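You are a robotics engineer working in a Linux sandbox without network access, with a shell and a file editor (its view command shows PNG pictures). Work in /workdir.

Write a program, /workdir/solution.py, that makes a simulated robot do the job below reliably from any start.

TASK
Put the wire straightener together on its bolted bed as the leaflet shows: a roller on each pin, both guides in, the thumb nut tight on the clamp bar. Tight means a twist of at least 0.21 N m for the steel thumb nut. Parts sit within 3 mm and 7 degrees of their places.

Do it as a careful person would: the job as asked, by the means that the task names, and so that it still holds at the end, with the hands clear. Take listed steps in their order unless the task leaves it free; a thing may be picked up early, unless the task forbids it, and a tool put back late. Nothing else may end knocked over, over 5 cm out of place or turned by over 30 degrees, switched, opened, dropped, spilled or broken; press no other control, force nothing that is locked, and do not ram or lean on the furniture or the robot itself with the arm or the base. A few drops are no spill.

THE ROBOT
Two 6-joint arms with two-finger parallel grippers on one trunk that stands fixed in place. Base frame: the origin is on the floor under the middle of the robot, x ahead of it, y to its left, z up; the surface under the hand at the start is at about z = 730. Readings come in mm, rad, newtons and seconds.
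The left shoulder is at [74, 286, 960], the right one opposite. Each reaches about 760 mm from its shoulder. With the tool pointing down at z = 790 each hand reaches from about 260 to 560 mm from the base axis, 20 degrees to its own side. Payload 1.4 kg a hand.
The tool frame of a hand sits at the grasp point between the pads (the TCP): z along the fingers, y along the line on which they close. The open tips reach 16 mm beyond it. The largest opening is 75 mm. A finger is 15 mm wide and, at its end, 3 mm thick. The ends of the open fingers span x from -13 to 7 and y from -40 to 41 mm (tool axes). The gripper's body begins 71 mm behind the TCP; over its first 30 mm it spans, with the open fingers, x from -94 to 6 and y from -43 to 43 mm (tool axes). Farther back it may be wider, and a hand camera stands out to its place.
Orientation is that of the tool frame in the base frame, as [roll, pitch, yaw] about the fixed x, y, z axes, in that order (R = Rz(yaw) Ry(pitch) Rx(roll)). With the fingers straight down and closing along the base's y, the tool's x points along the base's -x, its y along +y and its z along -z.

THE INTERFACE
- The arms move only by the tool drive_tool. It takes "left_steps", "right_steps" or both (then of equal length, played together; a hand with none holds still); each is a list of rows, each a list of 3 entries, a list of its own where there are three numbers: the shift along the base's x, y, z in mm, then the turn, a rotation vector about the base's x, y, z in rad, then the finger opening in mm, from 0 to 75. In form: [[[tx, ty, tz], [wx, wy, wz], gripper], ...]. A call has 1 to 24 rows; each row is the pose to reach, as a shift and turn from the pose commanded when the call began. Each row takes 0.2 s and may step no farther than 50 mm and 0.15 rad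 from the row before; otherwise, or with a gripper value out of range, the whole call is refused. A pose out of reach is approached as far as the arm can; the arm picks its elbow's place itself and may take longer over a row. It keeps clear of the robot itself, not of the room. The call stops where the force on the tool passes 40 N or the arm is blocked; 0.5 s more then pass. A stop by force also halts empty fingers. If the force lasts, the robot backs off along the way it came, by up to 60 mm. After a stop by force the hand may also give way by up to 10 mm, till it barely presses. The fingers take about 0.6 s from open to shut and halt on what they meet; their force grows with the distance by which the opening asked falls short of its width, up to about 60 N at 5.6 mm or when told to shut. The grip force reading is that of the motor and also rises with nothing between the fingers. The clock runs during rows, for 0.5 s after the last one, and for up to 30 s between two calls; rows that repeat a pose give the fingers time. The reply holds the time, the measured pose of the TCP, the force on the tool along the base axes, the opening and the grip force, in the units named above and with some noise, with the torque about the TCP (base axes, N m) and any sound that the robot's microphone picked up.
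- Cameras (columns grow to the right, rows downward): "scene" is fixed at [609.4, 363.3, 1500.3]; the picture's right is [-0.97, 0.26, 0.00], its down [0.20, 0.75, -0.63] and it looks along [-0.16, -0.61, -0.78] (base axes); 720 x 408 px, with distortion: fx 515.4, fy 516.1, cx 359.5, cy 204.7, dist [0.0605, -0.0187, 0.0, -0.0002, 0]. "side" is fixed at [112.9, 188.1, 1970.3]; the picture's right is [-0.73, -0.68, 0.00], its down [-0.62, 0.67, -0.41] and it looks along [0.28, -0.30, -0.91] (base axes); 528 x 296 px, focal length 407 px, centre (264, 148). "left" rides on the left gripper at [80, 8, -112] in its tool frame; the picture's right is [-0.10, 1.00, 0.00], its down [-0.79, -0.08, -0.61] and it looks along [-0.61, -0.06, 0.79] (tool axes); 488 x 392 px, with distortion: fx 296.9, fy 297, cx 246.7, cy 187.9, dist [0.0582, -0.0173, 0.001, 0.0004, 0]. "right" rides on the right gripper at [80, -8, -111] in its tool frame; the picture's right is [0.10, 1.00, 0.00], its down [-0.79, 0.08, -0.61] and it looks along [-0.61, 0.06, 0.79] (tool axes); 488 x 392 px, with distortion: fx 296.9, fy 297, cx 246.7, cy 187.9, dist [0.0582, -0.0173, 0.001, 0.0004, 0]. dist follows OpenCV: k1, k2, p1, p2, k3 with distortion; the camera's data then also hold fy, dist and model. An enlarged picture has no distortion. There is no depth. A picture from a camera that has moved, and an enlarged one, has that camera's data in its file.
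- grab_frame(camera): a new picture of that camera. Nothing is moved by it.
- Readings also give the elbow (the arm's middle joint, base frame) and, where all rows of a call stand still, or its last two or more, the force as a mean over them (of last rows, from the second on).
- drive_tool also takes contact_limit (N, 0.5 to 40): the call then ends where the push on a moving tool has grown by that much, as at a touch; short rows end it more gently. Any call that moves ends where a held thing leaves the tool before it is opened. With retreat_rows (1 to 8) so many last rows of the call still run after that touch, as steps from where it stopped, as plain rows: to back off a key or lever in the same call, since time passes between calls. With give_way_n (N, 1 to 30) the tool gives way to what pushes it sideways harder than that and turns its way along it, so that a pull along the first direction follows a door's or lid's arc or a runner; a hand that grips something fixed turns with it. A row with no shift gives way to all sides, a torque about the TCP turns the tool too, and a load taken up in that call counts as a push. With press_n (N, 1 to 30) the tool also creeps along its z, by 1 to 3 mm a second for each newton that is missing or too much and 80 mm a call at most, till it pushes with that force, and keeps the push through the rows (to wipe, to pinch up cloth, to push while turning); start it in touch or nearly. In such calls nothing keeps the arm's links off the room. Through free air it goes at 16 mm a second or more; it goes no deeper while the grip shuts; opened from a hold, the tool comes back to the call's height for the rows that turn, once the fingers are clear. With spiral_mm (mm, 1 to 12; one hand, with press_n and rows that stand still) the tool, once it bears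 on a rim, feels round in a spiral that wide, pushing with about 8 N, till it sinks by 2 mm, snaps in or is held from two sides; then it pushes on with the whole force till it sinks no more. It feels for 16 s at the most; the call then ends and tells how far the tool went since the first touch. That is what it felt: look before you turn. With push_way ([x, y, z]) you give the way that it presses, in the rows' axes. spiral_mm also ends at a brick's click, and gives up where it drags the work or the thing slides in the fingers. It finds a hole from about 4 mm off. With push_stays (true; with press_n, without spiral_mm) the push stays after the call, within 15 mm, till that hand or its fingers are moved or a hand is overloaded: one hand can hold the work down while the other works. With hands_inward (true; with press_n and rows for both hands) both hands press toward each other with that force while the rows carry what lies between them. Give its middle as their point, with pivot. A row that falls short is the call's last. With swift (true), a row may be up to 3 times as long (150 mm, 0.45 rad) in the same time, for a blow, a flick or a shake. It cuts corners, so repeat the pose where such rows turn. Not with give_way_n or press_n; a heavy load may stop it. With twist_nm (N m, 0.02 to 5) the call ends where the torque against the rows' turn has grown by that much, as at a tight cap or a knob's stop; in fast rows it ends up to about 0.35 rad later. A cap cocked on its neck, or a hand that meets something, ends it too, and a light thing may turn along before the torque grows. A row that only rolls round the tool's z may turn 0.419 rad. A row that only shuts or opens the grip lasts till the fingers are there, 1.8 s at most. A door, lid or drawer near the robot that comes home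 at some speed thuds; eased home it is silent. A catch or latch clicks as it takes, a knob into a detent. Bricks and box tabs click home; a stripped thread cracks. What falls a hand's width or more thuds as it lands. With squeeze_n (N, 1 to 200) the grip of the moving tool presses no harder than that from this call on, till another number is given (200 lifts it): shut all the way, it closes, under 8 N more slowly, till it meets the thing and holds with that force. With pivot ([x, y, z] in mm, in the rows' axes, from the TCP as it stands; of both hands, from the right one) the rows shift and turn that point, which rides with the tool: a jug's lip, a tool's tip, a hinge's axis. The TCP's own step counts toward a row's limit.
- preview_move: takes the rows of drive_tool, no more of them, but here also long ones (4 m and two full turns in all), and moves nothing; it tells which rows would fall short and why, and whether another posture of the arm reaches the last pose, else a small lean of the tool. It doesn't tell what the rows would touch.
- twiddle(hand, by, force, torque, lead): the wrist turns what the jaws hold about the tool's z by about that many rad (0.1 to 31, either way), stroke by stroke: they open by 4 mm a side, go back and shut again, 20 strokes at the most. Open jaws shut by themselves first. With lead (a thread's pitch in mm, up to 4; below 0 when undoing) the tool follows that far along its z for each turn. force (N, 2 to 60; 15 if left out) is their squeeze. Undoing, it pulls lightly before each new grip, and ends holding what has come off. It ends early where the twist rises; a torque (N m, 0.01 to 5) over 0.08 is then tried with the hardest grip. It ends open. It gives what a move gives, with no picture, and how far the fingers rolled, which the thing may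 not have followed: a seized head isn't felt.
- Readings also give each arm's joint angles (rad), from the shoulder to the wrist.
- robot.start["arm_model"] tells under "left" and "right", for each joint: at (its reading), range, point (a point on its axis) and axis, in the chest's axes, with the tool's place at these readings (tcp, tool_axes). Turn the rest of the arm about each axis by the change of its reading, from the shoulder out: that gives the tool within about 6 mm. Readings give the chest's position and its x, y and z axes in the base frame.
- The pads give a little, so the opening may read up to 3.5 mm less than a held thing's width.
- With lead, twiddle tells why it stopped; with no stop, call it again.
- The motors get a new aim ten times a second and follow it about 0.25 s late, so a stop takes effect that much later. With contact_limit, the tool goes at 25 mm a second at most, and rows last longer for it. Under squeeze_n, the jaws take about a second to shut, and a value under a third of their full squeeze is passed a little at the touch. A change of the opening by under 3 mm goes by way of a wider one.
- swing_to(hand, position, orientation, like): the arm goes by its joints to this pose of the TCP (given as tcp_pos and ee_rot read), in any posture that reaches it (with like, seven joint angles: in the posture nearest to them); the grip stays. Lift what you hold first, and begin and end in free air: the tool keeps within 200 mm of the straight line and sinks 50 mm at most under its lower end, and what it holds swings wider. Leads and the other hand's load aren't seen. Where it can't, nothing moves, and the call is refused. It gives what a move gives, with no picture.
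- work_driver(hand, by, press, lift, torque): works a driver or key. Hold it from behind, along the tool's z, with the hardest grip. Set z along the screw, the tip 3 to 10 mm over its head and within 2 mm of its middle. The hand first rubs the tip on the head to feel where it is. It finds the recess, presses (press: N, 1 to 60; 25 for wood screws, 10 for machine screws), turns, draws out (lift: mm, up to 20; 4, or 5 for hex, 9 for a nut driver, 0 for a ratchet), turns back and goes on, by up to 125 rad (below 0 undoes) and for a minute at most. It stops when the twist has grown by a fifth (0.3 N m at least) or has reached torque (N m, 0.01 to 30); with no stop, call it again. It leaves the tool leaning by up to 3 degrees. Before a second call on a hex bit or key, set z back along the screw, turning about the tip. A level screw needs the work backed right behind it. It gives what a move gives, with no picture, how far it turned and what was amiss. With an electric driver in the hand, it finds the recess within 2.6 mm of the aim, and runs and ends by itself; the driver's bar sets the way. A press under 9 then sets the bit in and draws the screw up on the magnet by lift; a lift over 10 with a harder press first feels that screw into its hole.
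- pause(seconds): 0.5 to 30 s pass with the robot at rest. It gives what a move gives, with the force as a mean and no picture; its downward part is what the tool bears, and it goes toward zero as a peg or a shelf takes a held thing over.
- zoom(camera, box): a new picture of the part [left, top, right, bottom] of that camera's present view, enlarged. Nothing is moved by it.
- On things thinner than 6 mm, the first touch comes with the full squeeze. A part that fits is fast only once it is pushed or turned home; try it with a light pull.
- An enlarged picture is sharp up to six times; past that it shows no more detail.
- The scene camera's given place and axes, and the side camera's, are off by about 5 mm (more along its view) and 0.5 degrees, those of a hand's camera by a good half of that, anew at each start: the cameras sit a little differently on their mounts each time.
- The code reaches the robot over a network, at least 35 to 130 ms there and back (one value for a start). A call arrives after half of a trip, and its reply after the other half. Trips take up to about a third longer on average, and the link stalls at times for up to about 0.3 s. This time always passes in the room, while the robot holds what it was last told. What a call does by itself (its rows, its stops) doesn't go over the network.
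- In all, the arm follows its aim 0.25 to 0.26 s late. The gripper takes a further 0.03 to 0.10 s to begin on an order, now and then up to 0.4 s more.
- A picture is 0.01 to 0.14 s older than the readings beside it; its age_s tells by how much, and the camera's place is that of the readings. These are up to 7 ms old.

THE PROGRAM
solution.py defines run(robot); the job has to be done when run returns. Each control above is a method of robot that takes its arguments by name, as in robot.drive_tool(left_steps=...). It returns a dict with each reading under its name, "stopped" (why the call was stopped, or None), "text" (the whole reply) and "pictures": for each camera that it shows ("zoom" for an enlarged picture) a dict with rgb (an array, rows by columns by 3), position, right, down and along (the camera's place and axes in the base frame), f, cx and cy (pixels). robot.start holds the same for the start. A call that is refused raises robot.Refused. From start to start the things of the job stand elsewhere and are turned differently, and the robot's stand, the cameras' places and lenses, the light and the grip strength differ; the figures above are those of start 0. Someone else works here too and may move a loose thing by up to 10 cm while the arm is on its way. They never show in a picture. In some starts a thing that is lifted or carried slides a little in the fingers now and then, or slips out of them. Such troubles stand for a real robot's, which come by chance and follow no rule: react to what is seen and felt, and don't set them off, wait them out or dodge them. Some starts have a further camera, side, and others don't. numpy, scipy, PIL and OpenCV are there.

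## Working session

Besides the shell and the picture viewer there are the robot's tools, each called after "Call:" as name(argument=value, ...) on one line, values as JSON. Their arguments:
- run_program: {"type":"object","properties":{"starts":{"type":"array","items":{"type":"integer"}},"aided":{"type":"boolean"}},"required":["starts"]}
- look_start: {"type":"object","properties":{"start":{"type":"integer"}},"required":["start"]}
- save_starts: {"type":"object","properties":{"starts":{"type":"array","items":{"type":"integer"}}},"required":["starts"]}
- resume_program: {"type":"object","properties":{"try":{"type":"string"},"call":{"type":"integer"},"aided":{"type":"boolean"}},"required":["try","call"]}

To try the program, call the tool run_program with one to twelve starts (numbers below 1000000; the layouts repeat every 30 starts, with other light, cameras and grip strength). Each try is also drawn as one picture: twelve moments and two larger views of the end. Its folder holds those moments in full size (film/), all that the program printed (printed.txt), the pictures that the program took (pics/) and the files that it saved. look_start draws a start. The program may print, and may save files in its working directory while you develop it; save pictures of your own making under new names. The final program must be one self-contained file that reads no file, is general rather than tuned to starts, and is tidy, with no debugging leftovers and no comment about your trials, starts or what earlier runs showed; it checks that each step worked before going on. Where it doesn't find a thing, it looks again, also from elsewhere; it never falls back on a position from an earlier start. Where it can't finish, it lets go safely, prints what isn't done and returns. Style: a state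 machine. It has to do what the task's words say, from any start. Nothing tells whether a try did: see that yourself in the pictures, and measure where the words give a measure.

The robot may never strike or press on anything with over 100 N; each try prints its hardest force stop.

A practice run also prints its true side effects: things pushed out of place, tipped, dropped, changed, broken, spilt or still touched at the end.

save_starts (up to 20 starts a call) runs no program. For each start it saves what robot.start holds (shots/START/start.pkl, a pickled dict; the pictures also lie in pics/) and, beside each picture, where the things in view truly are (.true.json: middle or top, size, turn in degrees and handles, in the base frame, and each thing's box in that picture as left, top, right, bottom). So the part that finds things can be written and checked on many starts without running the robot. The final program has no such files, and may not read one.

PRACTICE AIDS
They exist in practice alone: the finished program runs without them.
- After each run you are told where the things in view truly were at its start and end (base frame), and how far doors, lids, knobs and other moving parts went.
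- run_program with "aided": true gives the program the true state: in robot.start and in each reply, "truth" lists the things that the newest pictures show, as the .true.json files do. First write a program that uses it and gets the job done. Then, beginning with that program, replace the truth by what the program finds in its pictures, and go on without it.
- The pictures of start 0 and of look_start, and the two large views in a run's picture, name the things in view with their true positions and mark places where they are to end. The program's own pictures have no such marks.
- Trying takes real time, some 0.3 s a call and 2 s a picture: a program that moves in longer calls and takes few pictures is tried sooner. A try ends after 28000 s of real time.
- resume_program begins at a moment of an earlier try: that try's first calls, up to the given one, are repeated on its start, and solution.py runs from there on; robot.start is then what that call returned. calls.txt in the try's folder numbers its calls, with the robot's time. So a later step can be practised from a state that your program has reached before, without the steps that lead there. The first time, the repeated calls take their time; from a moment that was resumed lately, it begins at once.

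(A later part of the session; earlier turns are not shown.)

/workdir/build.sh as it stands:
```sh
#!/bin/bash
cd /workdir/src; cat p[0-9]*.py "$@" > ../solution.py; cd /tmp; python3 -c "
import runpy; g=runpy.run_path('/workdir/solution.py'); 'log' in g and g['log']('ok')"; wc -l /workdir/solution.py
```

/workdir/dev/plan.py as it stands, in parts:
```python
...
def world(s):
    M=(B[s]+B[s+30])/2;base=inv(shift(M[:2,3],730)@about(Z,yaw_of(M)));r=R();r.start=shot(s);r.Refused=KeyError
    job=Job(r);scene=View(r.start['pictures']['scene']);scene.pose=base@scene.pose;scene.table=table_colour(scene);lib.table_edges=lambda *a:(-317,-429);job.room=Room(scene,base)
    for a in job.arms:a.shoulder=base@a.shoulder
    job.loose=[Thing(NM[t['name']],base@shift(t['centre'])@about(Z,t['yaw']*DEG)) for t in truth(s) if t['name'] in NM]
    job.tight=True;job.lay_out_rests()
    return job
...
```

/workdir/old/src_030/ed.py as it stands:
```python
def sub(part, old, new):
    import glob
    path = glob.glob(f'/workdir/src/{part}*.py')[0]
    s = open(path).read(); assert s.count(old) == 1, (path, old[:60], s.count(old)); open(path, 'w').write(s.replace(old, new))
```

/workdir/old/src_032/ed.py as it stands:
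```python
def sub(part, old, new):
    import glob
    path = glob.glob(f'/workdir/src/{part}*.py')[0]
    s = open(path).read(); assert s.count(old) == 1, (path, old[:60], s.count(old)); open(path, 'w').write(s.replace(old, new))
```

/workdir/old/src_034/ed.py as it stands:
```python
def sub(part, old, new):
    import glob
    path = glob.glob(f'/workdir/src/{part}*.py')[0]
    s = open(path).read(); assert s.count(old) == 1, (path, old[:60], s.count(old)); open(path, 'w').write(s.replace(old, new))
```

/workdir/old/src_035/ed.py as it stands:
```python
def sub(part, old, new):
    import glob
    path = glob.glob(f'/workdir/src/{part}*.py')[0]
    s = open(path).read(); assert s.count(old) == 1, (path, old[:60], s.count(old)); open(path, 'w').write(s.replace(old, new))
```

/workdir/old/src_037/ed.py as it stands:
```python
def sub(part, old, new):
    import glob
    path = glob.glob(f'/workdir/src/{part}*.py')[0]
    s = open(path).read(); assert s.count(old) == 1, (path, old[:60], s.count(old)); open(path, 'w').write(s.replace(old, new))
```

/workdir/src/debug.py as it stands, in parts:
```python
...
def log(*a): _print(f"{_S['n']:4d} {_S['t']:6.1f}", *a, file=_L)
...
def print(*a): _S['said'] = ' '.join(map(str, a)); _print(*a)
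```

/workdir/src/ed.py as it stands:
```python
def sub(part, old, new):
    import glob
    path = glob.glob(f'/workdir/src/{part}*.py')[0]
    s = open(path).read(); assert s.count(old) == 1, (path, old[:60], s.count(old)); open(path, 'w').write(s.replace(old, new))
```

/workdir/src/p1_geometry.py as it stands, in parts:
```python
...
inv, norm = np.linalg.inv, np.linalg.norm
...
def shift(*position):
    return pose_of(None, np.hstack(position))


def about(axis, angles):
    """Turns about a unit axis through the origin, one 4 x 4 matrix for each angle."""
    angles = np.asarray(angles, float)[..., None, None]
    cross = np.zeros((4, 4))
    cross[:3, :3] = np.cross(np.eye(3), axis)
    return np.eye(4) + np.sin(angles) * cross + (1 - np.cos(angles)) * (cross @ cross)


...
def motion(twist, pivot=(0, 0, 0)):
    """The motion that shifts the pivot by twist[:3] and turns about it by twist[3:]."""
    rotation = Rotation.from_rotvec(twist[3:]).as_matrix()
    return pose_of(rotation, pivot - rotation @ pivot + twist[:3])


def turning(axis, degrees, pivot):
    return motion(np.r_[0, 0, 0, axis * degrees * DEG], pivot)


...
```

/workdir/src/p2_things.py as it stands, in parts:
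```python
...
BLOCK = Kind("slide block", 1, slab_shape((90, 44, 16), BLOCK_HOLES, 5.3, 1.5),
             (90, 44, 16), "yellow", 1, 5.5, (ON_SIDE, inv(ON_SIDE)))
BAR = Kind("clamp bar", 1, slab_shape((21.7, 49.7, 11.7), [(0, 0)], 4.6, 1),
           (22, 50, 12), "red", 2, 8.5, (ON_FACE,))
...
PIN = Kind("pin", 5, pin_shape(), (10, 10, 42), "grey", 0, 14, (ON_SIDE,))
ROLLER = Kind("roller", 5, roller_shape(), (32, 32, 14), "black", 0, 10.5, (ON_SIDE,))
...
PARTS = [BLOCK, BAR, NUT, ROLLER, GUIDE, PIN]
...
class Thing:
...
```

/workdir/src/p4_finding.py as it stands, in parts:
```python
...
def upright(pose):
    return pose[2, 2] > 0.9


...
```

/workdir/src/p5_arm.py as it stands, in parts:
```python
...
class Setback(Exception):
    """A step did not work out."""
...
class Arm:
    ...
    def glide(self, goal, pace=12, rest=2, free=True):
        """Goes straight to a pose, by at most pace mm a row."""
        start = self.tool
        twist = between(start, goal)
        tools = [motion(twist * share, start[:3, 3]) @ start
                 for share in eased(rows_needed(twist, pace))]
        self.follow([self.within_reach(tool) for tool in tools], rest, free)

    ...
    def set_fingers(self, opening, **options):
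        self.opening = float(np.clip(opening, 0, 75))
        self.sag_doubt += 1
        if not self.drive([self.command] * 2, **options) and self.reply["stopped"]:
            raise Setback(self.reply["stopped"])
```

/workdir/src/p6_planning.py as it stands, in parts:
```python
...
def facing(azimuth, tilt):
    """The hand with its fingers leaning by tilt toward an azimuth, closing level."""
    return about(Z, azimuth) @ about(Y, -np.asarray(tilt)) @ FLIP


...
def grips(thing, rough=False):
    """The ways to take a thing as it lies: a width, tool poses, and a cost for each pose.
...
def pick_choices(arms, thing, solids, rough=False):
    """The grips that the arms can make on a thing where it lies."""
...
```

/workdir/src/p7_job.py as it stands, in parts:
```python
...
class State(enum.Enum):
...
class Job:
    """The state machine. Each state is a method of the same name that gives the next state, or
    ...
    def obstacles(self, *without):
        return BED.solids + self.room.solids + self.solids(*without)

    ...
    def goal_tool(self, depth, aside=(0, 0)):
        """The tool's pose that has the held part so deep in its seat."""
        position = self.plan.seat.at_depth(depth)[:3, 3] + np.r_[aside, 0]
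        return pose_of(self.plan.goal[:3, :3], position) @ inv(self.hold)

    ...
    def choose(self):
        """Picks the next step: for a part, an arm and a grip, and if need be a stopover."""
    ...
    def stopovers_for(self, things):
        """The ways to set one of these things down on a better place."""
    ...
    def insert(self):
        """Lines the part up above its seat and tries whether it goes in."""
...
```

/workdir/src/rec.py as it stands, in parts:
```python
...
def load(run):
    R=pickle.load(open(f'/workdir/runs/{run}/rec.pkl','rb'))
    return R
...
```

```bash
cd /workdir; sed -n 135,369p src/p6*.py; cat dev/plan.py | head -60
```

```text
                                   return_inverse=True)
        cost[able] += crowding(tools[able][first], opening, solids)[same.ravel()]
    return cost


def glaring(kind, tools):
    """At which poses the hand's camera looks nearly straight down on the nut. Its top glares
    then, and the picture does not tell how far off it is."""
    return (tools[..., 2, 0] > 0.2) & (kind is NUT)


def blind(arm, tools, point, solids):
    """At which of these poses a solid stands between the hand's camera and a point."""
    return hidden(point, (tools @ arm.mount)[:, :3, 3], solids)


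def grips(thing, rough=False):
    """The ways to take a thing as it lies: a width, tool poses, and a cost for each pose.
    Rough ways meet a thing askew, which does for taking it to a better place."""
    kind, pose, corners = thing.kind, thing.pose, thing.corners
    if kind.turns == 0 and abs(pose[2, 2]) > 0.9:
        ways = [(AZIMUTHS, 0)]
    else:
        skews = np.array((0, -15, 15, -30, 30, 45) if rough and kind not in (ROLLER, NUT) else (0,))
        ways = [(np.arctan2(axis[1], axis[0]) + np.array([-90, 90]) * DEG, skew)
                for axis in pose[:3, :3].T if abs(axis[2]) < 0.4 for skew in skews * DEG]
    for azimuths, skew in ways:
        length, width, _ = np.ptp(corners @ about(Z, azimuths[0])[:3, :3], axis=0)
        width = min((width + 20 * abs(np.sin(skew))) / np.cos(skew),
                    np.ptp(corners @ about(Z, azimuths[0] + skew)[:3, 1]))
        if width > (65 if length > 30 or skew == 0 else 25):
            continue
        steps = 8 if length > 60 else 6 if length > 34 else 0 if upright(pose) else 2
        offsets = np.unique(np.arange(-2, 3) * steps)
        azimuth, tilt, offset = np.array(list(itertools.product(azimuths, TILTS, offsets))).T
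        tools = facing(azimuth + skew, tilt)
        ahead = about(Z, azimuth)[:, :2, 0] * offset[:, None]
        tools[:, :2, 3] = thing.at[:2] + ahead - tools[:, :2, :3] @ PINCH
        low, high = corners[:, 2].min(), corners[:, 2].max()
        bite = kind.bite if abs(pose[2, 2]) > 0.9 else (high - low) / 2 + 4
        tools[:, 2, 3] = max(high - bite, 1.5) - (tools[:, 2, :3] @ FINGERTIP.T).min(1)
        grazing = (tilt > 26 * DEG) & (not upright(pose))
        askew = abs(skew) / DEG / (6 if width < 20 else 1)
        yield width, tools, askew + (offset / 10) ** 2 + 15 * grazing


def equivalents(kind, pose):
    """All poses in which a thing looks and works the same as in this one."""
    turns = pose @ about(Z, np.arange(0, 360, 360 / (kind.turns or 36)) * DEG)
    return np.vstack([turns, turns @ about(X, np.pi)]) if kind in (PIN, ROLLER) else turns


@dataclass
class Plan:
    """An arm, how it holds a thing, and the pose to bring the thing to."""
    cost: float = np.inf
    arm: object = None
    width: float = 0
    grip: np.ndarray = None     # the tool's pose in the thing's frame
    goal: np.ndarray = None
    thing: Thing = None
    seat: object = None

    def __post_init__(self):
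        self.start = self.thing and self.thing.pose


@dataclass
class Choice:
    """Grips of one width that an arm has on a thing: tool poses in its frame, and their costs."""
    arm: object
    width: float
    grips: np.ndarray
    costs: np.ndarray


def pick_choices(arms, thing, solids, rough=False):
    """The grips that the arms can make on a thing where it lies."""
    choices, lift = [], 50 if not upright(thing.pose) else 18 if thing.kind is PIN else 0
    for arm, (width, tools, costs) in itertools.product(arms, list(grips(thing, rough))):
        costs = costs + effort(arm, tools, width + PICK_ROOM, solids, lift)
        able = np.isfinite(costs)
        if able.any():
            costs = costs[able] + 4 * blind(arm, shift(0, 0, 12) @ tools[able], thing.at, solids)
            choices.append(Choice(arm, width, inv(thing.pose) @ tools[able], costs))
    return choices


def placing_costs(choice, seat, solids):
    """The poses that a part may take in a seat, and the cost of each with each grip."""
    goals = equivalents(seat.kind, seat.at_depth(seat.depth))
    tools = (goals[:, None] @ choice.grips).reshape(-1, 4, 4)
    costs = effort(choice.arm, tools, choice.width + RELEASE_ROOM, solids, seat.depth + 4)
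    if seat.depth:
        costs[glaring(seat.kind, tools)] = np.inf
    return goals, choice.costs + costs.reshape(len(goals), -1)


def best_plan(choices, thing, seat, solids):
    """The cheapest of these grips for also putting the thing in a seat."""
    best = Plan()
    for choice in choices:
        goals, costs = placing_costs(choice, seat, solids)
        goal, grip = np.unravel_index(costs.argmin(), costs.shape)
        if costs.min() < best.cost:
            best = Plan(costs.min(), choice.arm, choice.width, choice.grips[grip], goals[goal],
                        thing, seat)
    return best


def table_costs(choice, rest):
    """The cost of each grip on a part that rests on the bare table in this way."""
    tools = rest @ choice.grips
    costs = np.where(tools[:, 2, 2] < -0.45, choice.costs, np.inf)
    able = np.isfinite(costs)
    if able.any():
        costs[able] += crowding(tools[able], choice.width + PICK_ROOM, [])
    return costs


def least_strain(choices, rest, poses):
    """For each pose of a part on the table, about the least cost of working on it there."""
    least = np.full(len(poses), np.inf)
    for choice in choices:
        costs = table_costs(choice, rest)
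        for i in np.argsort(costs)[:min(10, np.isfinite(costs).sum())]:
            least = np.minimum(least, costs[i] + strain(choice.arm, poses @ choice.grips[i]))
    return least


def stopover_plan(choices, arms, thing, seat, solids, room):
    """The best way to set a part down, with one of these grips, on a free place of the table:
    standing, so that it can go on to its seat, or else lying so that it can be stood up."""
    kind = thing.kind
    spots = grid((-230, 100), (-300, 181), 30).reshape(-1, 3)
    free = np.min([solid.distance(spots + 4 * Z) for solid in solids], 0) - norm(kind.size) / 2
    able = (free > 10) & room.on_table(spots, 70)
    unseen = ~room.scene.inside(room.scene.project(spots), 15)
    drawbacks = (3 * np.exp(-free / 20) + norm(spots, axis=1) / 200 + 4 * unseen)[able]
    places = np.array([shift(spot) @ about(Z, np.arange(0, 360, 15) * DEG) for spot in spots[able]])
    alike = equivalents(kind, np.eye(4))[::1 if kind.turns else 36]
    inward = [Choice(c.arm, c.width, (alike[:, None] @ c.grips).reshape(-1, 4, 4),
                     np.tile(c.costs, len(alike))) for c in choices]

    def onward_costs(choice, rest):
        if upright(rest):
            return placing_costs(choice, seat, solids)[1].min(0)
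        return table_costs(choice, kind.rests[0]) + 15

    best = Plan()
    for rest in kind.rests[:1] if upright(thing.pose) else kind.rests:
        onward = [Choice(arm, width, inv(rest) @ tools, costs)
                  for arm in arms for width, tools, costs in grips(Thing(kind, rest))]
        for choice in onward:
            choice.costs = onward_costs(choice, rest)
        poses = (places @ rest).reshape(-1, 4, 4)
        costs = least_strain(inward, rest, poses)
        costs += np.minimum(least_strain(onward, rest, poses), 60)
        costs = costs.reshape(len(places), -1) + drawbacks[:, None]
        for spot in np.argsort(costs.min(1))[:12]:
            stop = Thing(kind, places[spot, costs[spot].argmin()] @ rest)
            plan = best_plan(choices, thing, Seat(kind, stop.pose, 0, 0), solids)
            plan.cost += drawbacks[spot]
            if plan.cost + 15 * (not upright(rest)) < best.cost:
                later = pick_choices(arms, stop, solids)
                plan.cost += min([60] + [onward_costs(choice, rest).min() for choice in later])
                best = min(best, plan, key=lambda plan: plan.cost)
    return best


@dataclass(eq=False)
class Seat:
    """A part's place on the bed, or a stopover on the table."""
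    kind: Kind
    pose: np.ndarray
    rim: float                  # the height at which the part's underside first meets it
    depth: float                # how far the hand takes the part in before it lets go
    host: object = None         # the seat of the part that this one goes into or onto
    thing: Thing = None         # the part that was put here
    checked: bool = False       # whether it has been seen to sit right

    @property
    def mouth(self):
        """The middle of the rim, wherever the host truly sits."""
        mouth = np.r_[self.pose[:2, 3], self.rim]
        if self.host and self.host.thing:
            mouth[:2] = apply(self.host.thing.pose @ inv(self.host.pose), mouth)[:2]
        return mouth

    @property
    def place(self):
        """The pose in which the part is to end."""
        return pose_of(self.pose[:3, :3], np.r_[self.mouth[:2], self.pose[2, 3]])

    def at_depth(self, depth):
        """The pose of a part that has gone in so far."""
        half = abs(self.pose[2, :3]) @ self.kind.size / 2
        return pose_of(self.pose[:3, :3], self.mouth + (half - depth) * Z)


def leaflet_seats():
    """The places of all parts, in the leaflet's order; far ones come before near ones."""
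    block = Seat(BLOCK, shift(2.85, 0, 18) @ about(Z, -90 * DEG), RAIL_TOP, 8)
    pins = [Seat(PIN, block.pose @ shift(hole, 13), RAIL_TOP, 14, block) for hole in BLOCK_HOLES]
    pins += [Seat(PIN, shift(hole, 31), RAIL_TOP, 14) for hole in RAIL_HOLES]
    return [block,
            Seat(BAR, shift(STUD, 32) @ about(Z, 90 * DEG), STUD_TOP, 24),
            Seat(NUT, shift(STUD, 45.5), STUD_TOP, 2),
            *pins,
            *[Seat(ROLLER, shift(pin.pose[:2, 3], 33), PIN_TOP, 12, pin) for pin in pins],
            *[Seat(GUIDE, shift(xy, 28) @ about(Z, 90 * DEG), RAIL_TOP, 14) for xy in SOCKETS]]


class Search:
    """Where to aim next at a seat's mouth, given where the tries that missed it came down."""
    OFFSETS = grid((-3.5, 3.6), (-3.5, 3.6), 0.25)[..., :2].reshape(-1, 2)

    def __init__(self, play):
        self.play = play                # how far off a part may come down and still go in
        self.odds = (1 + (self.OFFSETS ** 2).sum(1) / 2.5) ** -3
        self.drift = np.zeros(2)        # how far from its aim the hand tends to come down
        self.misses = 0

    def chances(self, landings, blur):
        apart = norm((landings[:, None] - self.OFFSETS) / self.play, axis=-1)
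        return 1 / (1 + np.exp((apart - 1) / blur))

    @property
    def aim(self):
        return self.OFFSETS[(self.chances(self.OFFSETS, 0.4) @ self.odds).argmax()] - self.drift

    def missed(self, landing):
        self.drift = self.drift + np.clip(0.5 * (landing - self.aim - self.drift), -1, 1)
        self.odds = self.odds * (1 - 0.92 * self.chances(landing[None], 0.2)[0])
        self.misses += 1
import sys;sys.path.insert(0,'/workdir/src')
import lib
from lib import *
B=pickle.load(open('/workdir/dev/beds.pkl','rb'))
NM={'slide block':BLOCK,'grooved roller':ROLLER,'wire guide':GUIDE,'clamp bar':BAR,'steel thumb nut':NUT,'pin rack':RACK,'axle pin':PIN}
class R:pass
def world(s):
    M=(B[s]+B[s+30])/2;base=inv(shift(M[:2,3],730)@about(Z,yaw_of(M)));r=R();r.start=shot(s);r.Refused=KeyError
    job=Job(r);scene=View(r.start['pictures']['scene']);scene.pose=base@scene.pose;scene.table=table_colour(scene);lib.table_edges=lambda *a:(-317,-429);job.room=Room(scene,base)
    for a in job.arms:a.shoulder=base@a.shoulder
    job.loose=[Thing(NM[t['name']],base@shift(t['centre'])@about(Z,t['yaw']*DEG)) for t in truth(s) if t['name'] in NM]
    job.tight=True;job.lay_out_rests()
    return job
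tilt=lambda T:round(np.arctan2(-T[2,0],-T[2,2])/DEG)
def play(job,only=None):
    out=[]
    while job.next_seat:
        seat=job.next_seat
        if only and seat.kind not in only:
            t=next(t for t in job.loose if t.kind is seat.kind);job.loose.remove(t);seat.thing=t;t.pose=seat.pose;seat.checked=True;continue
        t0=time.time()
        try:job.choose()
        except Setback as e:out.append(f'FAIL {seat.kind.name}');t=next(t for t in job.loose if t.kind is seat.kind);job.loose.remove(t);seat.thing=t;t.pose=seat.pose;seat.checked=True;continue
        p=job.plan;n=seat.kind.name.split()[-1][:3]
        if p.seat is seat:
            out.append(f'{n}:{p.arm.side[0]}{tilt(p.thing.pose@p.grip)}>{tilt(p.goal@p.grip)}/{p.cost:.0f}');job.loose.remove(p.thing);seat.thing=p.thing;p.thing.pose=seat.pose;seat.checked=True
        else:
            out.append(f'[{n} {p.arm.side[0]} w{p.width:.0f} {tilt(p.thing.pose@p.grip)}>{tilt(p.goal@p.grip)} {p.thing.at[0]:.0f},{p.thing.at[1]:.0f}->{p.goal[0,3]:.0f},{p.goal[1,3]:.0f}{"" if upright(p.seat.pose) else "~"} /{p.cost:.0f} {time.time()-t0:.0f}s]');p.thing.pose=p.seat.pose
    return out
if __name__=='__main__':
  for s in map(int,sys.argv[1].split(',')):
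    job=world(s);print(s,*play(job,None if len(sys.argv)>2 else (BLOCK,BAR,NUT,GUIDE)),end=" ")
    seat=job.seats[2];job.plan=Plan();keep=job.seats;job.seats=keep[:3];arm,g,lo,hi=job.widest_sweep(seat);print('sweep',arm.side[0],tilt(g),round((hi-lo)/DEG),flush=True)
```

```bash
cd /workdir; awk '$1>=127 && $1<=140' runs/043_start19/log.txt | cut -c1-260 | head -40; ls runs/043_start19/pics | grep png | sed -n '52,75p' | tr '\n' ' '
```

```text
 127  269.4   ARRIVE left True 1.1 sag [ 0.1 -0.3  0.5 -0.2  0.4 -0.7]
 127  269.4   travel l (-207.4 331.0 265.0 yaw 180 lean 0.0) miss [0.9 -0.5 0.4 | -0.6 0.6 -0.4] F [ 0.   0.3 -0.1] gap 75.0
 134  269.4   leads blo~ 6,-35,24 0.77; blo~ 56,-31,32 0.41; blo~ -2,-86,22 0.32; missing slide block
 134  269.4   things rac -106,-169,13 0.72; ree -31,314,10 0.73; ree -131,314,10 0.72; pin -182,-160,33 0.72; pin -144,-165,33 0.71; pin -107,-170,33 0.70; pin -31,-179,33 0.69; pin -69,-174,33 0.69; bar -171,29,6 0.79; gui -47,141,18 0.77; rol -4,-301,7 0.76;
 134  269.4 CHOOSE cpu 93
 134  269.4 CONFIRM cpu 93
 135  290.9   ARRIVE left True 2.6 sag [ 0.2  0.3 -0.2  0.1  0.2 -0.8]
 135  290.9   travel l (-405.7 532.6 265.0 yaw -90 lean 0.0) miss [-0.7 -2.3 -0.7 | 0.3 0.2 -0.2] F [ 0.2 -1.7 -0.4] gap 75.0
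 136  294.9   ARRIVE right True 1.7 sag [-0.   0.2  0.1 -0.1  0.1  0.1]
 136  294.9   travel r (-30.1 -31.6 101.5 yaw 174 lean 5.0) miss [0.5 -0.3 1.6 | -0.1 -0.2 0.1] F [-4.3 -3.2  0.6] gap 74.7
 138  299.3   ARRIVE right True 3.1 sag [ 0.1  0.2 -0.6  0.6  0.1  0.1]
 138  299.3   travel r (-10.1 -67.7 101.5 yaw -116 lean 5.0) miss [0.3 -1.1 -2.8 | 0.1 -0.1 -0.2] F [0.6 1.2 0.8] gap 74.7
 139  299.3   BOTH block z 26 axis z 1.00 x 0 -> 0.39 (8.9 -31.9 26.7 yaw -74 lean 0.0)
 139  299.3   BOTH block z 17 axis z 1.00 x 0 -> 0.13 (11.1 -27.8 15.8 yaw -75 lean 0.1)
 139  299.3   BOTH block z 8 axis z 1.00 x 0 -> 0.01 (20.9 -28.9 8.6 yaw 106 lean 0.0)
 139  299.3   BOTH block z 47 axis z 0.00 x 0 -> 0.23 (-0.8 -36.8 47.7 yaw -74 lean 90.0)
 139  299.3   BOTH block z 31 axis z 0.00 x 0 -> 0.26 (-10.6 -38.9 31.1 yaw -73 lean 90.0)
 139  299.3   BOTH block z 22 axis z 0.00 x 0 -> 0.29 (-6.8 -40.0 21.6 yaw -74 lean 90.0)
 139  299.3   BOTH block z 47 axis z 0.00 x 0 -> 0.18 (-0.6 -37.7 47.7 yaw 106 lean 90.0)
 139  299.3   BOTH block z 31 axis z 0.00 x 0 -> 0.24 (-11.1 -37.5 31.0 yaw 106 lean 90.0)
 139  299.3   BOTH block z 22 axis z 0.00 x 0 -> 0.30 (-6.8 -40.1 21.8 yaw -74 lean 90.0)
 139  299.3   BOTH block z 20 axis z 0.97 x 0 -> 0.78 (6.0 -32.7 27.8 yaw -73 lean 10.9)
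 139  299.3   BOTH block z 15 axis z 0.97 x 0 -> 0.64 (5.8 -32.7 27.9 yaw 107 lean 9.5)
 139  299.3   BOTH block z 40 axis z -0.26 x 0 -> 0.49 (5.2 -33.8 24.2 yaw 107 lean 16.1)
 139  299.3   BOTH block z 29 axis z -0.26 x 0 -> 0.78 (6.2 -33.6 27.9 yaw 107 lean 10.5)
 139  299.3   BOTH block z 40 axis z 0.26 x 0 -> 0.35 (6.9 -33.2 22.0 yaw 107 lean 18.4)
 139  299.3   BOTH block z 29 axis z 0.26 x 0 -> 0.40 (-29.3 -44.6 23.1 yaw -73 lean 66.5)
 139  299.3   CONFIRMED blo~ 6,-34,28 0.72;truth [  7.7 -23.8  29. ] yaw 107 tilt 170
 139  299.3 CHOOSE cpu 113
 139  299.3   PLAN guide right cost 1.5 width 10 pick (-154.5 -106.3 38.3 yaw -144 lean 5.0) place (-139.3 -59.2 38.4 yaw -135 lean 5.1) STOPOVER
 139  299.3 APPROACH cpu 255
 140  332.0   ARRIVE right True 1.0 sag [-0.   0.3 -0.5  0.5  0.2  0.1]
 140  332.0   travel r (-157.9 -108.8 86.5 yaw -144 lean 5.0) miss [-0.5 0.6 0.6 | -0.1 -0.0 0.2] F [ 2.6  1.  -1.2] gap 17.4
131_zoom.png 133_zoom.png 140_right.png 141_zoom.png 145_right.png 146_zoom.png 154_scene.png 155_zoom.png 156_zoom.png 157_zoom.png 158_zoom.png 159_zoom.png 160_zoom.png 164_zoom.png 166_zoom.png 169_zoom.png 171_zoom.png 177_zoom.png 186_zoom.png 188_zoom.png 194_zoom.png 202_zoom.png 204_zoom.png 210_zoom.png 
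```

```bash
cd /workdir; cat src/lib.py | head -31; sed -n 1,189p src/p2*.py | grep -n -A22 "class Kind\|def upright\|^BLOCK" | head -120; cat > /tmp/t19.py <<'EOF'
import sys;sys.path.insert(0,'/workdir/dev')
from plan import *
np.set_printoptions(precision=2,suppress=True,linewidth=200)
R_=pickle.load(open('/workdir/runs/043_start19/rec.pkl','rb'))
c=[r for r in R_ if r['shape']=='BLOCK' and 'other' in r and r['support']>0.75]
pose=c[-1]['pose'];print(pose)
job=world(19)
b=next(t for t in job.loose if t.kind is BLOCK);b.pose=pose
print(upright(pose))
sol=job.obstacles(b)
for rough in (False,True):
    ch=pick_choices(job.arms,b,sol,rough);print(rough,[(c.arm.side,round(c.width),len(c.costs),c.costs.min().round(1)) for c in ch])
print([(round(w),len(t)) for w,t,c in grips(b,True)])
EOF
python3 /tmp/t19.py
```

```text
"""dev only: load all source parts into one namespace"""
import glob,pickle,json,time,sys,os
for _f in sorted(glob.glob('/workdir/src/p[0-9]*.py')): exec(compile(open(_f).read(),_f,'exec'))
np.set_printoptions(precision=2,suppress=True,linewidth=170)
def mosaic(ims,cols,out='/tmp/a.png',W=None):
    if W: ims=[cv2.resize(i,(W,int(i.shape[0]*W/i.shape[1])),interpolation=cv2.INTER_AREA if W<i.shape[1] else cv2.INTER_CUBIC) for i in ims]
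    h=max(i.shape[0] for i in ims);w=max(i.shape[1] for i in ims)
    rows=(len(ims)+cols-1)//cols;M=np.zeros((rows*h,cols*w,3),'u1')
    for k,i in enumerate(ims): M[k//cols*h:k//cols*h+i.shape[0],k%cols*w:k%cols*w+i.shape[1]]=i
    cv2.imwrite(out,M)
def draw(view,items,k=1,flip=False,gamma=1,text=None):
    im=(255*(view.rgb[:,:,::-1]/255.)**gamma).astype('u1');im=cv2.resize(im,None,fx=k,fy=k,interpolation=cv2.INTER_CUBIC).copy()
    for j,(shape,pose) in enumerate(items):
        for p in view.outline(shape,pose)[1]:cv2.circle(im,tuple((((p+.5)*k-.5)*16).astype(int)),10,[(0,0,255),(255,255,0),(0,255,255),(255,0,255)][j%4],-1,cv2.LINE_AA,4)
    if flip:im=im[::-1,::-1].copy()
    if text is not None:cv2.putText(im,str(text),(4,16),0,.5,(0,0,0),3);cv2.putText(im,str(text),(4,16),0,.5,(0,255,255),1)
    return im
def shot(s): return pickle.load(open(f'/workdir/shots/{s}/start.pkl','rb'))
def truth(s): return json.load(open(f'/workdir/shots/{s}/pics/000_scene.true.json'))['things']
SHOTS=list(range(20))+list(range(30,50))
def readpose(r,h): return pose_of(Rotation.from_euler('xyz',r[h+'_ee_rot']).as_matrix(),r[h+'_tcp_pos'])
def plot(series,cols=3,size=(420,300),out='/tmp/a.png'):
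    ims=[]
    for title,groups in series:
        im=np.full((size[1],size[0],3),255,'u1');al=np.vstack([np.c_[x,y] for x,y in groups]);lo,hi=al.min(0),al.max(0)+1e-9
        P=lambda p:(int(10+(p[0]-lo[0])/(hi[0]-lo[0])*(size[0]-20)),int(size[1]-10-(p[1]-lo[1])/(hi[1]-lo[1])*(size[1]-30)))
        cv2.line(im,P((lo[0],0)),P((hi[0],0)),(200,200,200));cv2.line(im,P((0,lo[1])),P((0,hi[1])),(200,200,200))
        for g,(x,y) in enumerate(groups):
            for p in zip(x,y):cv2.circle(im,P(p),2,[(200,0,0),(0,0,220),(0,150,0),(0,140,200),(180,0,180),(0,0,0)][g%6],-1)
        cv2.putText(im,f'{title} x {lo[0]:.2f}..{hi[0]:.2f} y {lo[1]:.2f}..{hi[1]:.2f}',(4,14),0,.45,(0,0,0),1);ims.append(im)
    mosaic(ims,cols,out)
9:BLOCK_HOLES = [(x, -10) for x in (-26, 26)]
10-SOCKETS = [(-21.5, y) for y in (-99, 99)]
11-STUD = (38, 0)
12-GUIDE_HOLE = 5                          # how far above its middle the wire passes through a guide
13-RACK_HOLES = [(0, y) for y in (-76, -38, 0, 38, 76)]
14-LEAFLET = np.array([(0, -213, 0), (0, 213, 0), (150, 213, 261), (150, -213, 261)])   # on its easel
15-
16-
17-def bed_shape():
18-    bed, foot = Shape(2), PLATE_TOP + 0.2
19-    corners = np.array([(-1, -1), (1, -1), (1, 1), (-1, 1)])
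20-    bed.loop(corners * (64.5, 114.6), 9.45)
21-    bed.loop(corners * (64.9, 114.8), 0.9)
22-    bed.solids.append(prism(corners * (64.5, 114.6), (0.9, 9.45)))
23-    bed.box((-56, -20), (-78, 78), (foot, RAIL_TOP))
24-    bed.box((25.7, 63.7), (-15.2, 15.2), (foot, 25.4))
25-    for x, y in RAIL_HOLES:
26-        bed.ring(x, y, RAIL_TOP, 5.1, density=2)
27-    for side in (-1, 1):
28-        bed.box((55.2, 63.7), (11.7 * side, 15.3 * side), (25.4, 32.6))
29-        bed.box((-17.8, 24.7), (45.75 * side, 51.2 * side), (foot, END_GUIDE_TOP))
30-        for x in (-52, 49.9):
31-            bed.prism(polygon(7, 6)[:, ::-1] + (x, 100 * side), foot, 13.6)
--
94:class Kind:
95-    """A kind of thing. Its frame lies in its middle, with z up when it stands."""
96-    name: str
97-    count: int
98-    shape: Shape
99-    size: tuple
100-    colour: str
101-    turns: int = 1              # how many turns about z leave it the same; 0 for a round thing
102-    bite: float = 0             # how far below its top the fingertips grip it
103-    falls: tuple = ()           # the turns that take it from standing to its other ways to rest
104-
105-    @property
106-    def rests(self):
107-        """The poses in which it can rest on the table at the origin, the standing one first."""
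108-        return [shift(0, 0, abs(turn[2, :3]) @ self.size / 2) @ turn
109-                for turn in (np.eye(4), *self.falls)]
110-
111-    @property
112-    def corners(self):
113-        return np.vstack([solid.corners for solid in self.shape.solids])
114-
115-
116-ON_SIDE, ON_HEAD = about(X, 90 * DEG), about(X, 180 * DEG)
--
120:BLOCK = Kind("slide block", 1, slab_shape((90, 44, 16), BLOCK_HOLES, 5.3, 1.5),
121-             (90, 44, 16), "yellow", 1, 5.5, (ON_SIDE, inv(ON_SIDE)))
122-BAR = Kind("clamp bar", 1, slab_shape((21.7, 49.7, 11.7), [(0, 0)], 4.6, 1),
123-           (22, 50, 12), "red", 2, 8.5, (ON_FACE,))
124-NUT = Kind("thumb nut", 1, nut_shape(), (30, 30, 15), "grey", 0, 10, (ON_SIDE, ON_HEAD))
125-PIN = Kind("pin", 5, pin_shape(), (10, 10, 42), "grey", 0, 14, (ON_SIDE,))
126-ROLLER = Kind("roller", 5, roller_shape(), (32, 32, 14), "black", 0, 10.5, (ON_SIDE,))
127-GUIDE = Kind("guide", 2, guide_shape(), (10, 16, 36), "yellow", 2, 14, (ON_SIDE, ON_FACE))
128-RACK = Kind("pin rack", 1, rack_shape(), (48, 200, 26), "yellow", 2)
129-REEL = Kind("reel", 2, reel_shape(), (50, 50, 20), "bright", 0)
130-PARTS = [BLOCK, BAR, NUT, ROLLER, GUIDE, PIN]
131-
132-
133-@dataclass(eq=False)
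134-class Thing:
135-    kind: Kind
136-    pose: np.ndarray
137-    score: float = 1.0
138-    seen_from: np.ndarray = None
139-    top_unknown: bool = False   # a fallen guide's ends look alike but for its hole
140-
141-    @property
142-    def at(self):
[[ -0.29   0.94  -0.18   6.15]
 [  0.96   0.29  -0.01 -33.62]
 [  0.04  -0.18  -0.98  27.9 ]
 [  0.     0.     0.     1.  ]]
False
False [('left', 47, 40, np.float64(1.3)), ('right', 47, 149, np.float64(0.9))]
True [('left', 47, 40, np.float64(1.3)), ('left', 54, 34, np.float64(17.7)), ('left', 54, 42, np.float64(16.0)), ('right', 47, 149, np.float64(0.9)), ('right', 54, 105, np.float64(15.5)), ('right', 54, 165, np.float64(16.1))]
[(47, 220), (54, 220), (54, 220)]
```

```bash
cd /workdir; grep -n -A6 "^def upright" src/p*.py; sed -n '/^def in_both/,$p' src/p4*.py; sed -n '/^def detect/,/^def /p' src/p4*.py; grep -n "upright(" src/p*.py | wc -l
```

```text
src/p4_finding.py:165:def upright(pose):
src/p4_finding.py-166-    return pose[2, 2] > 0.9
src/p4_finding.py-167-
src/p4_finding.py-168-
src/p4_finding.py-169-def on_bed(points):
src/p4_finding.py-170-    return (abs(points[..., :2]) < (62, 112)).all(-1)
src/p4_finding.py-171-
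def in_both(views, kind, poses, doubt):
    """The match for a thing near these poses that two views bear out best."""
    found = []
    for first, second in (views, views[::-1]):
        one = locate(first, kind, poses, 16, doubt)
        two = locate(second, kind, [one.pose], 2 * doubt[2] + 3, doubt)
        for _ in range(3 if doubt[2] > 1 else 0):
            one = locate(first, kind, [two.pose], 2 * doubt[2], doubt, 2)
            two = locate(second, kind, [one.pose], 2 * doubt[2], doubt, 2)
        agreement = ramp(norm(one.at - two.at), 9, 4.5)
        found.append(Thing(kind, two.pose, np.sqrt(one.score * two.score) * agreement))
    return max(found, key=lambda thing: thing.score)


def closer_look(views, kind, lead, solids):
    """How a thing of this kind may lie where a lead was seen, by two views from near by: level
    on the table or on something else, or failing that, leaning on something."""
    guesses = [(rest, spot) for rest in kind.rests
               for spot in footings(lead.seen_from, lead.at, rest[2, 3], solids, 12)]
    found = [in_both(views, kind, any_yaw(kind, *guess), spread(5, 0.5, 0.1, 15))
             for guess in guesses]
    if max(thing.score for thing in found) < 0.55:
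        for rest, spot in [guess for guess in guesses if guess[1][2] > 1]:
            middle = toward(lead.seen_from, lead.at, rest[2, 3] + 0.7 * spot[2])
            poses = np.vstack([any_yaw(kind, about(X, lean * DEG) @ pose_of(rest[:3, :3]), middle)
                               for lean in (15, 35)])
            found.append(in_both(views, kind, poses, spread(5, 4, 10, 15)))
            found[-1].score -= 0.06
    return [thing for thing in found if not sunk(thing, solids)]


def overlap(one, other):
    """Whether two things would take up the same space. A pin may stand in the other's hole."""
    pairs = ((one, other), (other, one))
    if any(a.kind is PIN and upright(a.pose) and b.kind in (RACK, BLOCK, ROLLER) for a, b in pairs):
        return False
    return any((solid.distance(np.vstack([b.at, 0.3 * b.at + 0.7 * b.corners])) < 0).any()
               for a, b in pairs for solid in a.solids())


def sift(found, known, least=0.45, spare=0):
    """The best of the finds, as many as are missing of each kind and none within another."""
    kept = list(known)
    for thing in sorted(found, key=lambda thing: -thing.score):
        enough = sum(other.kind is thing.kind for other in kept) >= thing.kind.count + spare
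        if thing.score > least and not enough and not any(overlap(thing, other) for other in kept):
            kept.append(thing)
    return kept[len(known):]


def table_edges(view, stand):
    """The x of the table's near edge and the y of its right edge, where the wall stands."""
    step = 3
    points = grid((-450, 120), (-600, 200), step)
    pixels = view.project(points)
    seen = view.inside(pixels)
    seen[seen] = ~hidden(view.eye, points[seen], [stand])
    bare = (likeness("table", sample(view.rgb, pixels), view.table) - 0.45) * seen
    xs, ys = points[:, 0, 0], points[0, :, 1]
    near = xs[np.cumsum(bare[::-1, ys > -330].mean(1))[::-1].argmax()]
    right = ys[np.cumsum(bare[xs > -230, ::-1].mean(0))[::-1].argmax()]
    return min(near, -150), min(right, -250)


def true_base(view, base):
    """The robot's base frame, shifted so that the front edge of its stand lies where it shows."""
    light = np.log(view.rgb.mean(2) + 6).astype("f4")
    points = grid((STAND_FRONT - 28, STAND_FRONT + 28), (-420, 300), 1, STAND_TOP)[:, ::5]
    pixels = view.project(apply(base, points))
    across = sample(light, pixels) * view.inside(pixels).all(0)
    steps = np.clip(across[:-4] - across[4:], -0.3, 0.3).mean(1)
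    if steps.max() <= 0.04:
        return base
    return base @ shift(points[steps.argmax() + 2, 0, 0] - STAND_FRONT, 0, 0)


def find_easel(view):
    """The pose of the easel, by the rim of the bright leaflet that leans on it."""
    light = cv2.GaussianBlur(np.log(view.rgb.min(2) + 6.0).astype("f4"), (0, 0), 1.2)
    places, found = grid((80, 300), (-220, 120), 7).reshape(-1, 1, 3), []
    for yaw in np.arange(-24, 25, 2) * DEG:
        corners = view.project(places + apply(about(Z, yaw), LEAFLET))
        sides = np.roll(corners, -1, 1) - corners
        normals = sides[..., ::-1] * (1, -1) / norm(sides, axis=-1, keepdims=True)
        normals *= np.sign((normals * corners).sum((1, 2), keepdims=True)
                           - (normals * corners[:, :1]).sum((1, 2), keepdims=True))
        rim = np.hstack([corners + share * sides for share in np.arange(0.03, 1, 0.06)])
        outward = 3 * np.tile(normals, (1, rim.shape[1] // 4, 1))
        steps = sample(light, rim - outward) - sample(light, rim + outward)
        scores = (np.clip(steps, -0.2, 0.3) * view.inside(rim)).mean(1)
        found.append((scores.max(), yaw, scores.argmax()))
    _, yaw, best = max(found)
    return shift(places[best, 0]) @ about(Z, yaw)
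def detect(view, kind, known, room, fallen):
    """What seems to be of this kind in a picture, besides the known things. One that may have
    fallen is looked for in every way to rest, and on other things too."""
    solids = BED.solids + [solid for thing in known for solid in thing.solids()]
    view = view.behind(solids)
    places = likely_places(view, kind, known, room)
    if fallen:
        guesses = [(rest, spot) for place in places[:kind.count + 3] for rest in kind.rests
                   for spot in footings(view.eye, place, rest[2, 3], solids, 3)]
    else:
        guesses = [(kind.rests[0], place * (1, 1, 0))
                   for place in places[~on_bed(places)][:kind.count + 3]]
    found = [locate(view, kind, any_yaw(kind, rest, spot), 8 + max(kind.size) / 4,
                    spread(5, 3, 8, 15) if spot[2] > 1 else spread(5, 0.7, 0.2, 15))
             for rest, spot in guesses]
    if kind in (ROLLER, NUT) and not fallen:
        found = [roller_or_nut(view, thing) for thing in found]
    return [thing for thing in found
            if room.on_table(thing.at) and not (fallen and sunk(thing, solids))]


def in_both(views, kind, poses, doubt):
13
```

```bash
cd /workdir; cat runs/0{1[7-9],2*,3*}_*/printed.txt | grep -i "slipped\|left the tool" | grep -v "(test)" | sed 's/stopped in row [0-9]* ([a-z]* hand): //' | cut -c1-70 | sort | uniq -c; for f in runs/0{1[7-9],2*,3*}_*/log.txt; do grep -H -A0 "SETBACK.*\(slipped\|left the tool\)" $f | grep -v "(test)" | cut -c1-60,130-260; done | head -30
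```

```text
      1 Setback in CARRY: the clamp bar slipped out
      5 Setback in CARRY: the held thing left the tool; the commanded pose is 
      7 Setback in CARRY: the roller slipped out
      4 Setback in CARRY: the thumb nut slipped out
     13 Setback in GRASP: the held thing left the tool; the commanded pose is 
      1 Setback in SET_DOWN: the held thing left the tool; the commanded pose 
      8 Setback in TIGHTEN: the held thing left the tool; the commanded pose i
      1 Setback: the roller slipped out
      1 Setback: the slide block slipped out
runs/020_start1/log.txt:  79  122.8   SETBACK Setback in GRAommanded pose is now the measured one truth [ -0.8 -12.3  23. ] yaw -90 tilt 6
runs/020_start12/log.txt: 411  695.9   SETBACK Setback in CA 0
runs/020_start2/log.txt:  42   78.3   SETBACK Setback in GRAcommanded pose is now the measured one truth [-191.5   18.3    8. ] yaw -77 tilt 0
--
runs/020_start2/log.txt:  91  155.9   SETBACK Setback in GRAcommanded pose is now the measured one truth [ -51.2 -362.9    6. ] yaw 137 tilt 0
--
runs/020_start2/log.txt: 670 1061.0   SETBACK Setback in CAR0
--
runs/020_start2/log.txt:1035 1546.3   SETBACK Setback in GRAcommanded pose is now the measured one truth [-116.2 -311.8    7. ] yaw -24 tilt 0
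--
runs/020_start2/log.txt:1347 1977.2   SETBACK Setback in GRAcommanded pose is now the measured one truth [-228.3  126.4    7. ] yaw 21 tilt 0
--
runs/020_start2/log.txt:1757 2519.1   SETBACK Setback in GRAcommanded pose is now the measured one truth [-206.  -236.7    8. ] yaw -87 tilt 90
runs/020_start4/log.txt: 706 1067.9   SETBACK Setback in CAR0
runs/020_start5/log.txt: 242  472.6   SETBACK Setback in TIGhe commanded pose is now the measured one truth [45.9 -2.  45. ] yaw 102 tilt 0
--
runs/020_start5/log.txt: 270  517.5   SETBACK Setback in TIGe commanded pose is now the measured one truth [45.9 -2.  45. ] yaw 101 tilt 0
--
runs/020_start5/log.txt: 290  547.4   SETBACK Setback in TIGe commanded pose is now the measured one truth [45.9 -2.  45. ] yaw 100 tilt 0
--
runs/020_start5/log.txt: 355  651.3   SETBACK Setback in TIGe commanded pose is now the measured one truth [45.9 -2.  45. ] yaw 96 tilt 0
--
runs/020_start5/log.txt: 402  728.2   SETBACK Setback in TIGe commanded pose is now the measured one truth [45.9 -2.  45. ] yaw 86 tilt 0
--
runs/020_start5/log.txt: 430  772.6   SETBACK Setback in TIGe commanded pose is now the measured one truth [45.9 -2.  45. ] yaw 85 tilt 0
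--
runs/020_start5/log.txt: 522  924.8   SETBACK Setback in TIGe commanded pose is now the measured one truth [45.9 -2.  45. ] yaw 80 tilt 0
runs/022_start1/log.txt: 540  873.8   SETBACK Setback in GRAcommanded pose is now the measured one truth [-135.5 -375.7    7. ] yaw -69 tilt 0
runs/022_start7/log.txt:  45   90.3   SETBACK Setback in GRAommanded pose is now the measured one truth [ 84.3 189.8   8. ] yaw 176 tilt 0
--
```

```bash
cd /workdir/src; sed -n 116,119p p2*.py; python3 - <<'EOF'
from ed import sub
sub('p4', '''def on_bed(points):''', '''def right_way_up(kind, pose):
    """The pose, turned over if it is upside down and the thing is the same either way up."""
    turned = pose[2, 2] < -0.5 and kind in (BLOCK, BAR, PIN, ROLLER)
    return pose @ about(Y, np.pi * turned)


def on_bed(points):''')
sub('p4', '''        found.append(Thing(kind, two.pose, np.sqrt(one.score * two.score) * agreement))
''', '''        score = np.sqrt(one.score * two.score) * agreement
        found.append(Thing(kind, right_way_up(kind, two.pose), score))
''')
sub('p7', '''        others = [other for other in self.loose
                  if other.kind in PARTS and not other.top_unknown and other not in things]
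        for thing, radius in itertools.product(things, (60, 120, 200)):
            near = [other for other in others if norm(other.at - thing.at) < radius]
            if near and pick_choices(self.arms, thing, self.obstacles(thing, *near), rough=True):
                culprits = [other for other in near if pick_choices(
                    self.arms, thing, self.obstacles(thing, other), rough=True)]
                return self.stopovers_for(culprits or near)
        return []
''', '''        def takable(thing, *without):
            return pick_choices(self.arms, thing, self.obstacles(thing, *without), rough=True)

        others = [other for other in self.loose
                  if other.kind in PARTS and not other.top_unknown and other not in things]
        hemmed_in = [thing for thing in things if not takable(thing)]
        for thing, radius in itertools.product(hemmed_in, (60, 120, 200)):
            near = [other for other in others if norm(other.at - thing.at) < radius]
            if near and takable(thing, *near):
                culprits = [other for other in near if takable(thing, other)]
                return self.stopovers_for(culprits or near)
        return []
''')
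sub('p7', '''                    self.tight, seat.checked, nut.pose = True, True, seat.pose
''', '''                    print(f"The thumb nut is tight, with a twist of {rise:.2f} N m.")
                    self.tight, seat.checked, nut.pose = True, True, seat.pose
''')
EOF
cd ..; cat >> /tmp/t19.py <<'EOF'
b.pose=right_way_up(BLOCK,pose);print(b.pose,upright(b.pose))
t0=time.time();job.choose();p=job.plan;print(p.thing.kind.name,p.arm.side,p.cost,p.seat in job.seats,p.goal,tilt(p.thing.pose@p.grip),time.time()-t0)
EOF
python3 /tmp/t19.py | tail -12; grep -n "clearing_plans" -r dev/*.py | head
```

```text
ON_SIDE, ON_HEAD = about(X, 90 * DEG), about(X, 180 * DEG)
ON_FACE = ON_SIDE @ about(Z, 90 * DEG)
HUB_ACROSS = shift(0, 0, 5) @ ON_HEAD   # puts the nut's hub on the other side of its disc
BED = bed_shape()
False
False [('left', 47, 40, np.float64(1.3)), ('right', 47, 149, np.float64(0.9))]
True [('left', 47, 40, np.float64(1.3)), ('left', 54, 34, np.float64(17.7)), ('left', 54, 42, np.float64(16.0)), ('right', 47, 149, np.float64(0.9)), ('right', 54, 105, np.float64(15.5)), ('right', 54, 165, np.float64(16.1))]
[(47, 220), (54, 220), (54, 220)]
[[  0.29   0.94   0.18   6.15]
 [ -0.96   0.29   0.01 -33.62]
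 [ -0.04  -0.18   0.98  27.9 ]
 [  0.     0.     0.     1.  ]] True
slide block right 2.0512668953413766 True [[ 0.    1.    0.    2.85]
 [-1.    0.    0.    0.  ]
 [ 0.    0.    1.   26.  ]
 [ 0.    0.    0.    1.  ]] 10 0.08274412155151367
```

```bash
cd /workdir/src; python3 - <<'EOF'
from ed import sub
sub('p7', '''        self.taken_with, self.hold = arm.tool, inv(arm.tool) @ thing.pose
        self.hold = shift(0, -self.hold[1, 3], 0) @ self.hold
''', '''        self.taken_with, self.hold = arm.tool, between_pads(arm.tool, thing.pose)
''')
sub('p6', '''def equivalents(kind, pose):''', '''def between_pads(tool, pose):
    """A thing's pose in the tool frame once the pads have centred it and, if it leant against
    one of them, straightened it."""
    hold = inv(tool) @ pose
    up = hold[:3, abs(pose[2, :3]).argmax()]
    lean = up[1] if abs(up[1]) > 0.07 else 0
    return motion(np.r_[-hold[1, 3] * Y, np.cross(Y, up) * lean], hold[:3, 3]) @ hold


def equivalents(kind, pose):''')
EOF
grep -n -A12 "^def motion" p1*.py
cat >> /tmp/t19.py <<'EOF'
T=p.thing.pose@p.grip;print(inv(T)@b.pose);print(between_pads(T,b.pose))
P=shift(5,3,8)@about(Z,.3);T=shift(5,4,20)@facing(.3,.4);print(between_pads(T,P)-shift(0,-(inv(T)@P)[1,3],0)@inv(T)@P)
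EOF
python3 /tmp/t19.py | tail -12
cat > x_fall.py <<'EOF'
CAP = 420
def prepare(job):
    rng = np.random.default_rng(int(abs(job.robot.start['left_tcp_pos'][0]) * 10))
    i0, count = Job.insert, collections.Counter()
    def insert(self):
        count[self.plan.seat.kind] += 1
        if self.plan.seat.kind is not BLOCK or count[BLOCK] > 1: return i0(self)
        arm = self.plan.arm
        arm.glide(turning(Z, rng.uniform(-20, 20), np.zeros(3)) @ shift(rng.uniform(-8, 4), rng.uniform(-30, 30), 0) @ self.goal_tool(-28), 10)
        log('  X DROP'); arm.set_fingers(60); arm.set_fingers(0)
        raise Setback('slipped (test)')
    Job.insert = insert
    c0 = Job.choose
    Job.choose = lambda self: State.FINISH if self.seats[0].checked else c0(self)
EOF
cd ..; ./build.sh debug.py x_fall.py
```

```text
52:def motion(twist, pivot=(0, 0, 0)):
53-    """The motion that shifts the pivot by twist[:3] and turns about it by twist[3:]."""
54-    rotation = Rotation.from_rotvec(twist[3:]).as_matrix()
55-    return pose_of(rotation, pivot - rotation @ pivot + twist[:3])
56-
57-
58-def turning(axis, degrees, pivot):
59-    return motion(np.r_[0, 0, 0, axis * degrees * DEG], pivot)
60-
61-
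62-def twist_of(move, pivot=(0, 0, 0)):
63-    return np.r_[apply(move, pivot) - pivot, Rotation.from_matrix(move[:3, :3]).as_rotvec()]
64-
[[ 0.99  0.03 -0.13  4.52]
 [ 0.01 -0.98 -0.18  0.  ]
 [-0.13  0.17 -0.98 24.78]
 [ 0.    0.    0.    1.  ]]
[[ 0.99  0.01 -0.13  4.52]
 [ 0.01 -1.   -0.    0.  ]
 [-0.13  0.   -0.99 24.78]
 [ 0.    0.    0.    1.  ]]
[[0. 0. 0. 0.]
 [0. 0. 0. 0.]
 [0. 0. 0. 0.]
 [0. 0. 0. 0.]]
2825 /workdir/solution.py
```

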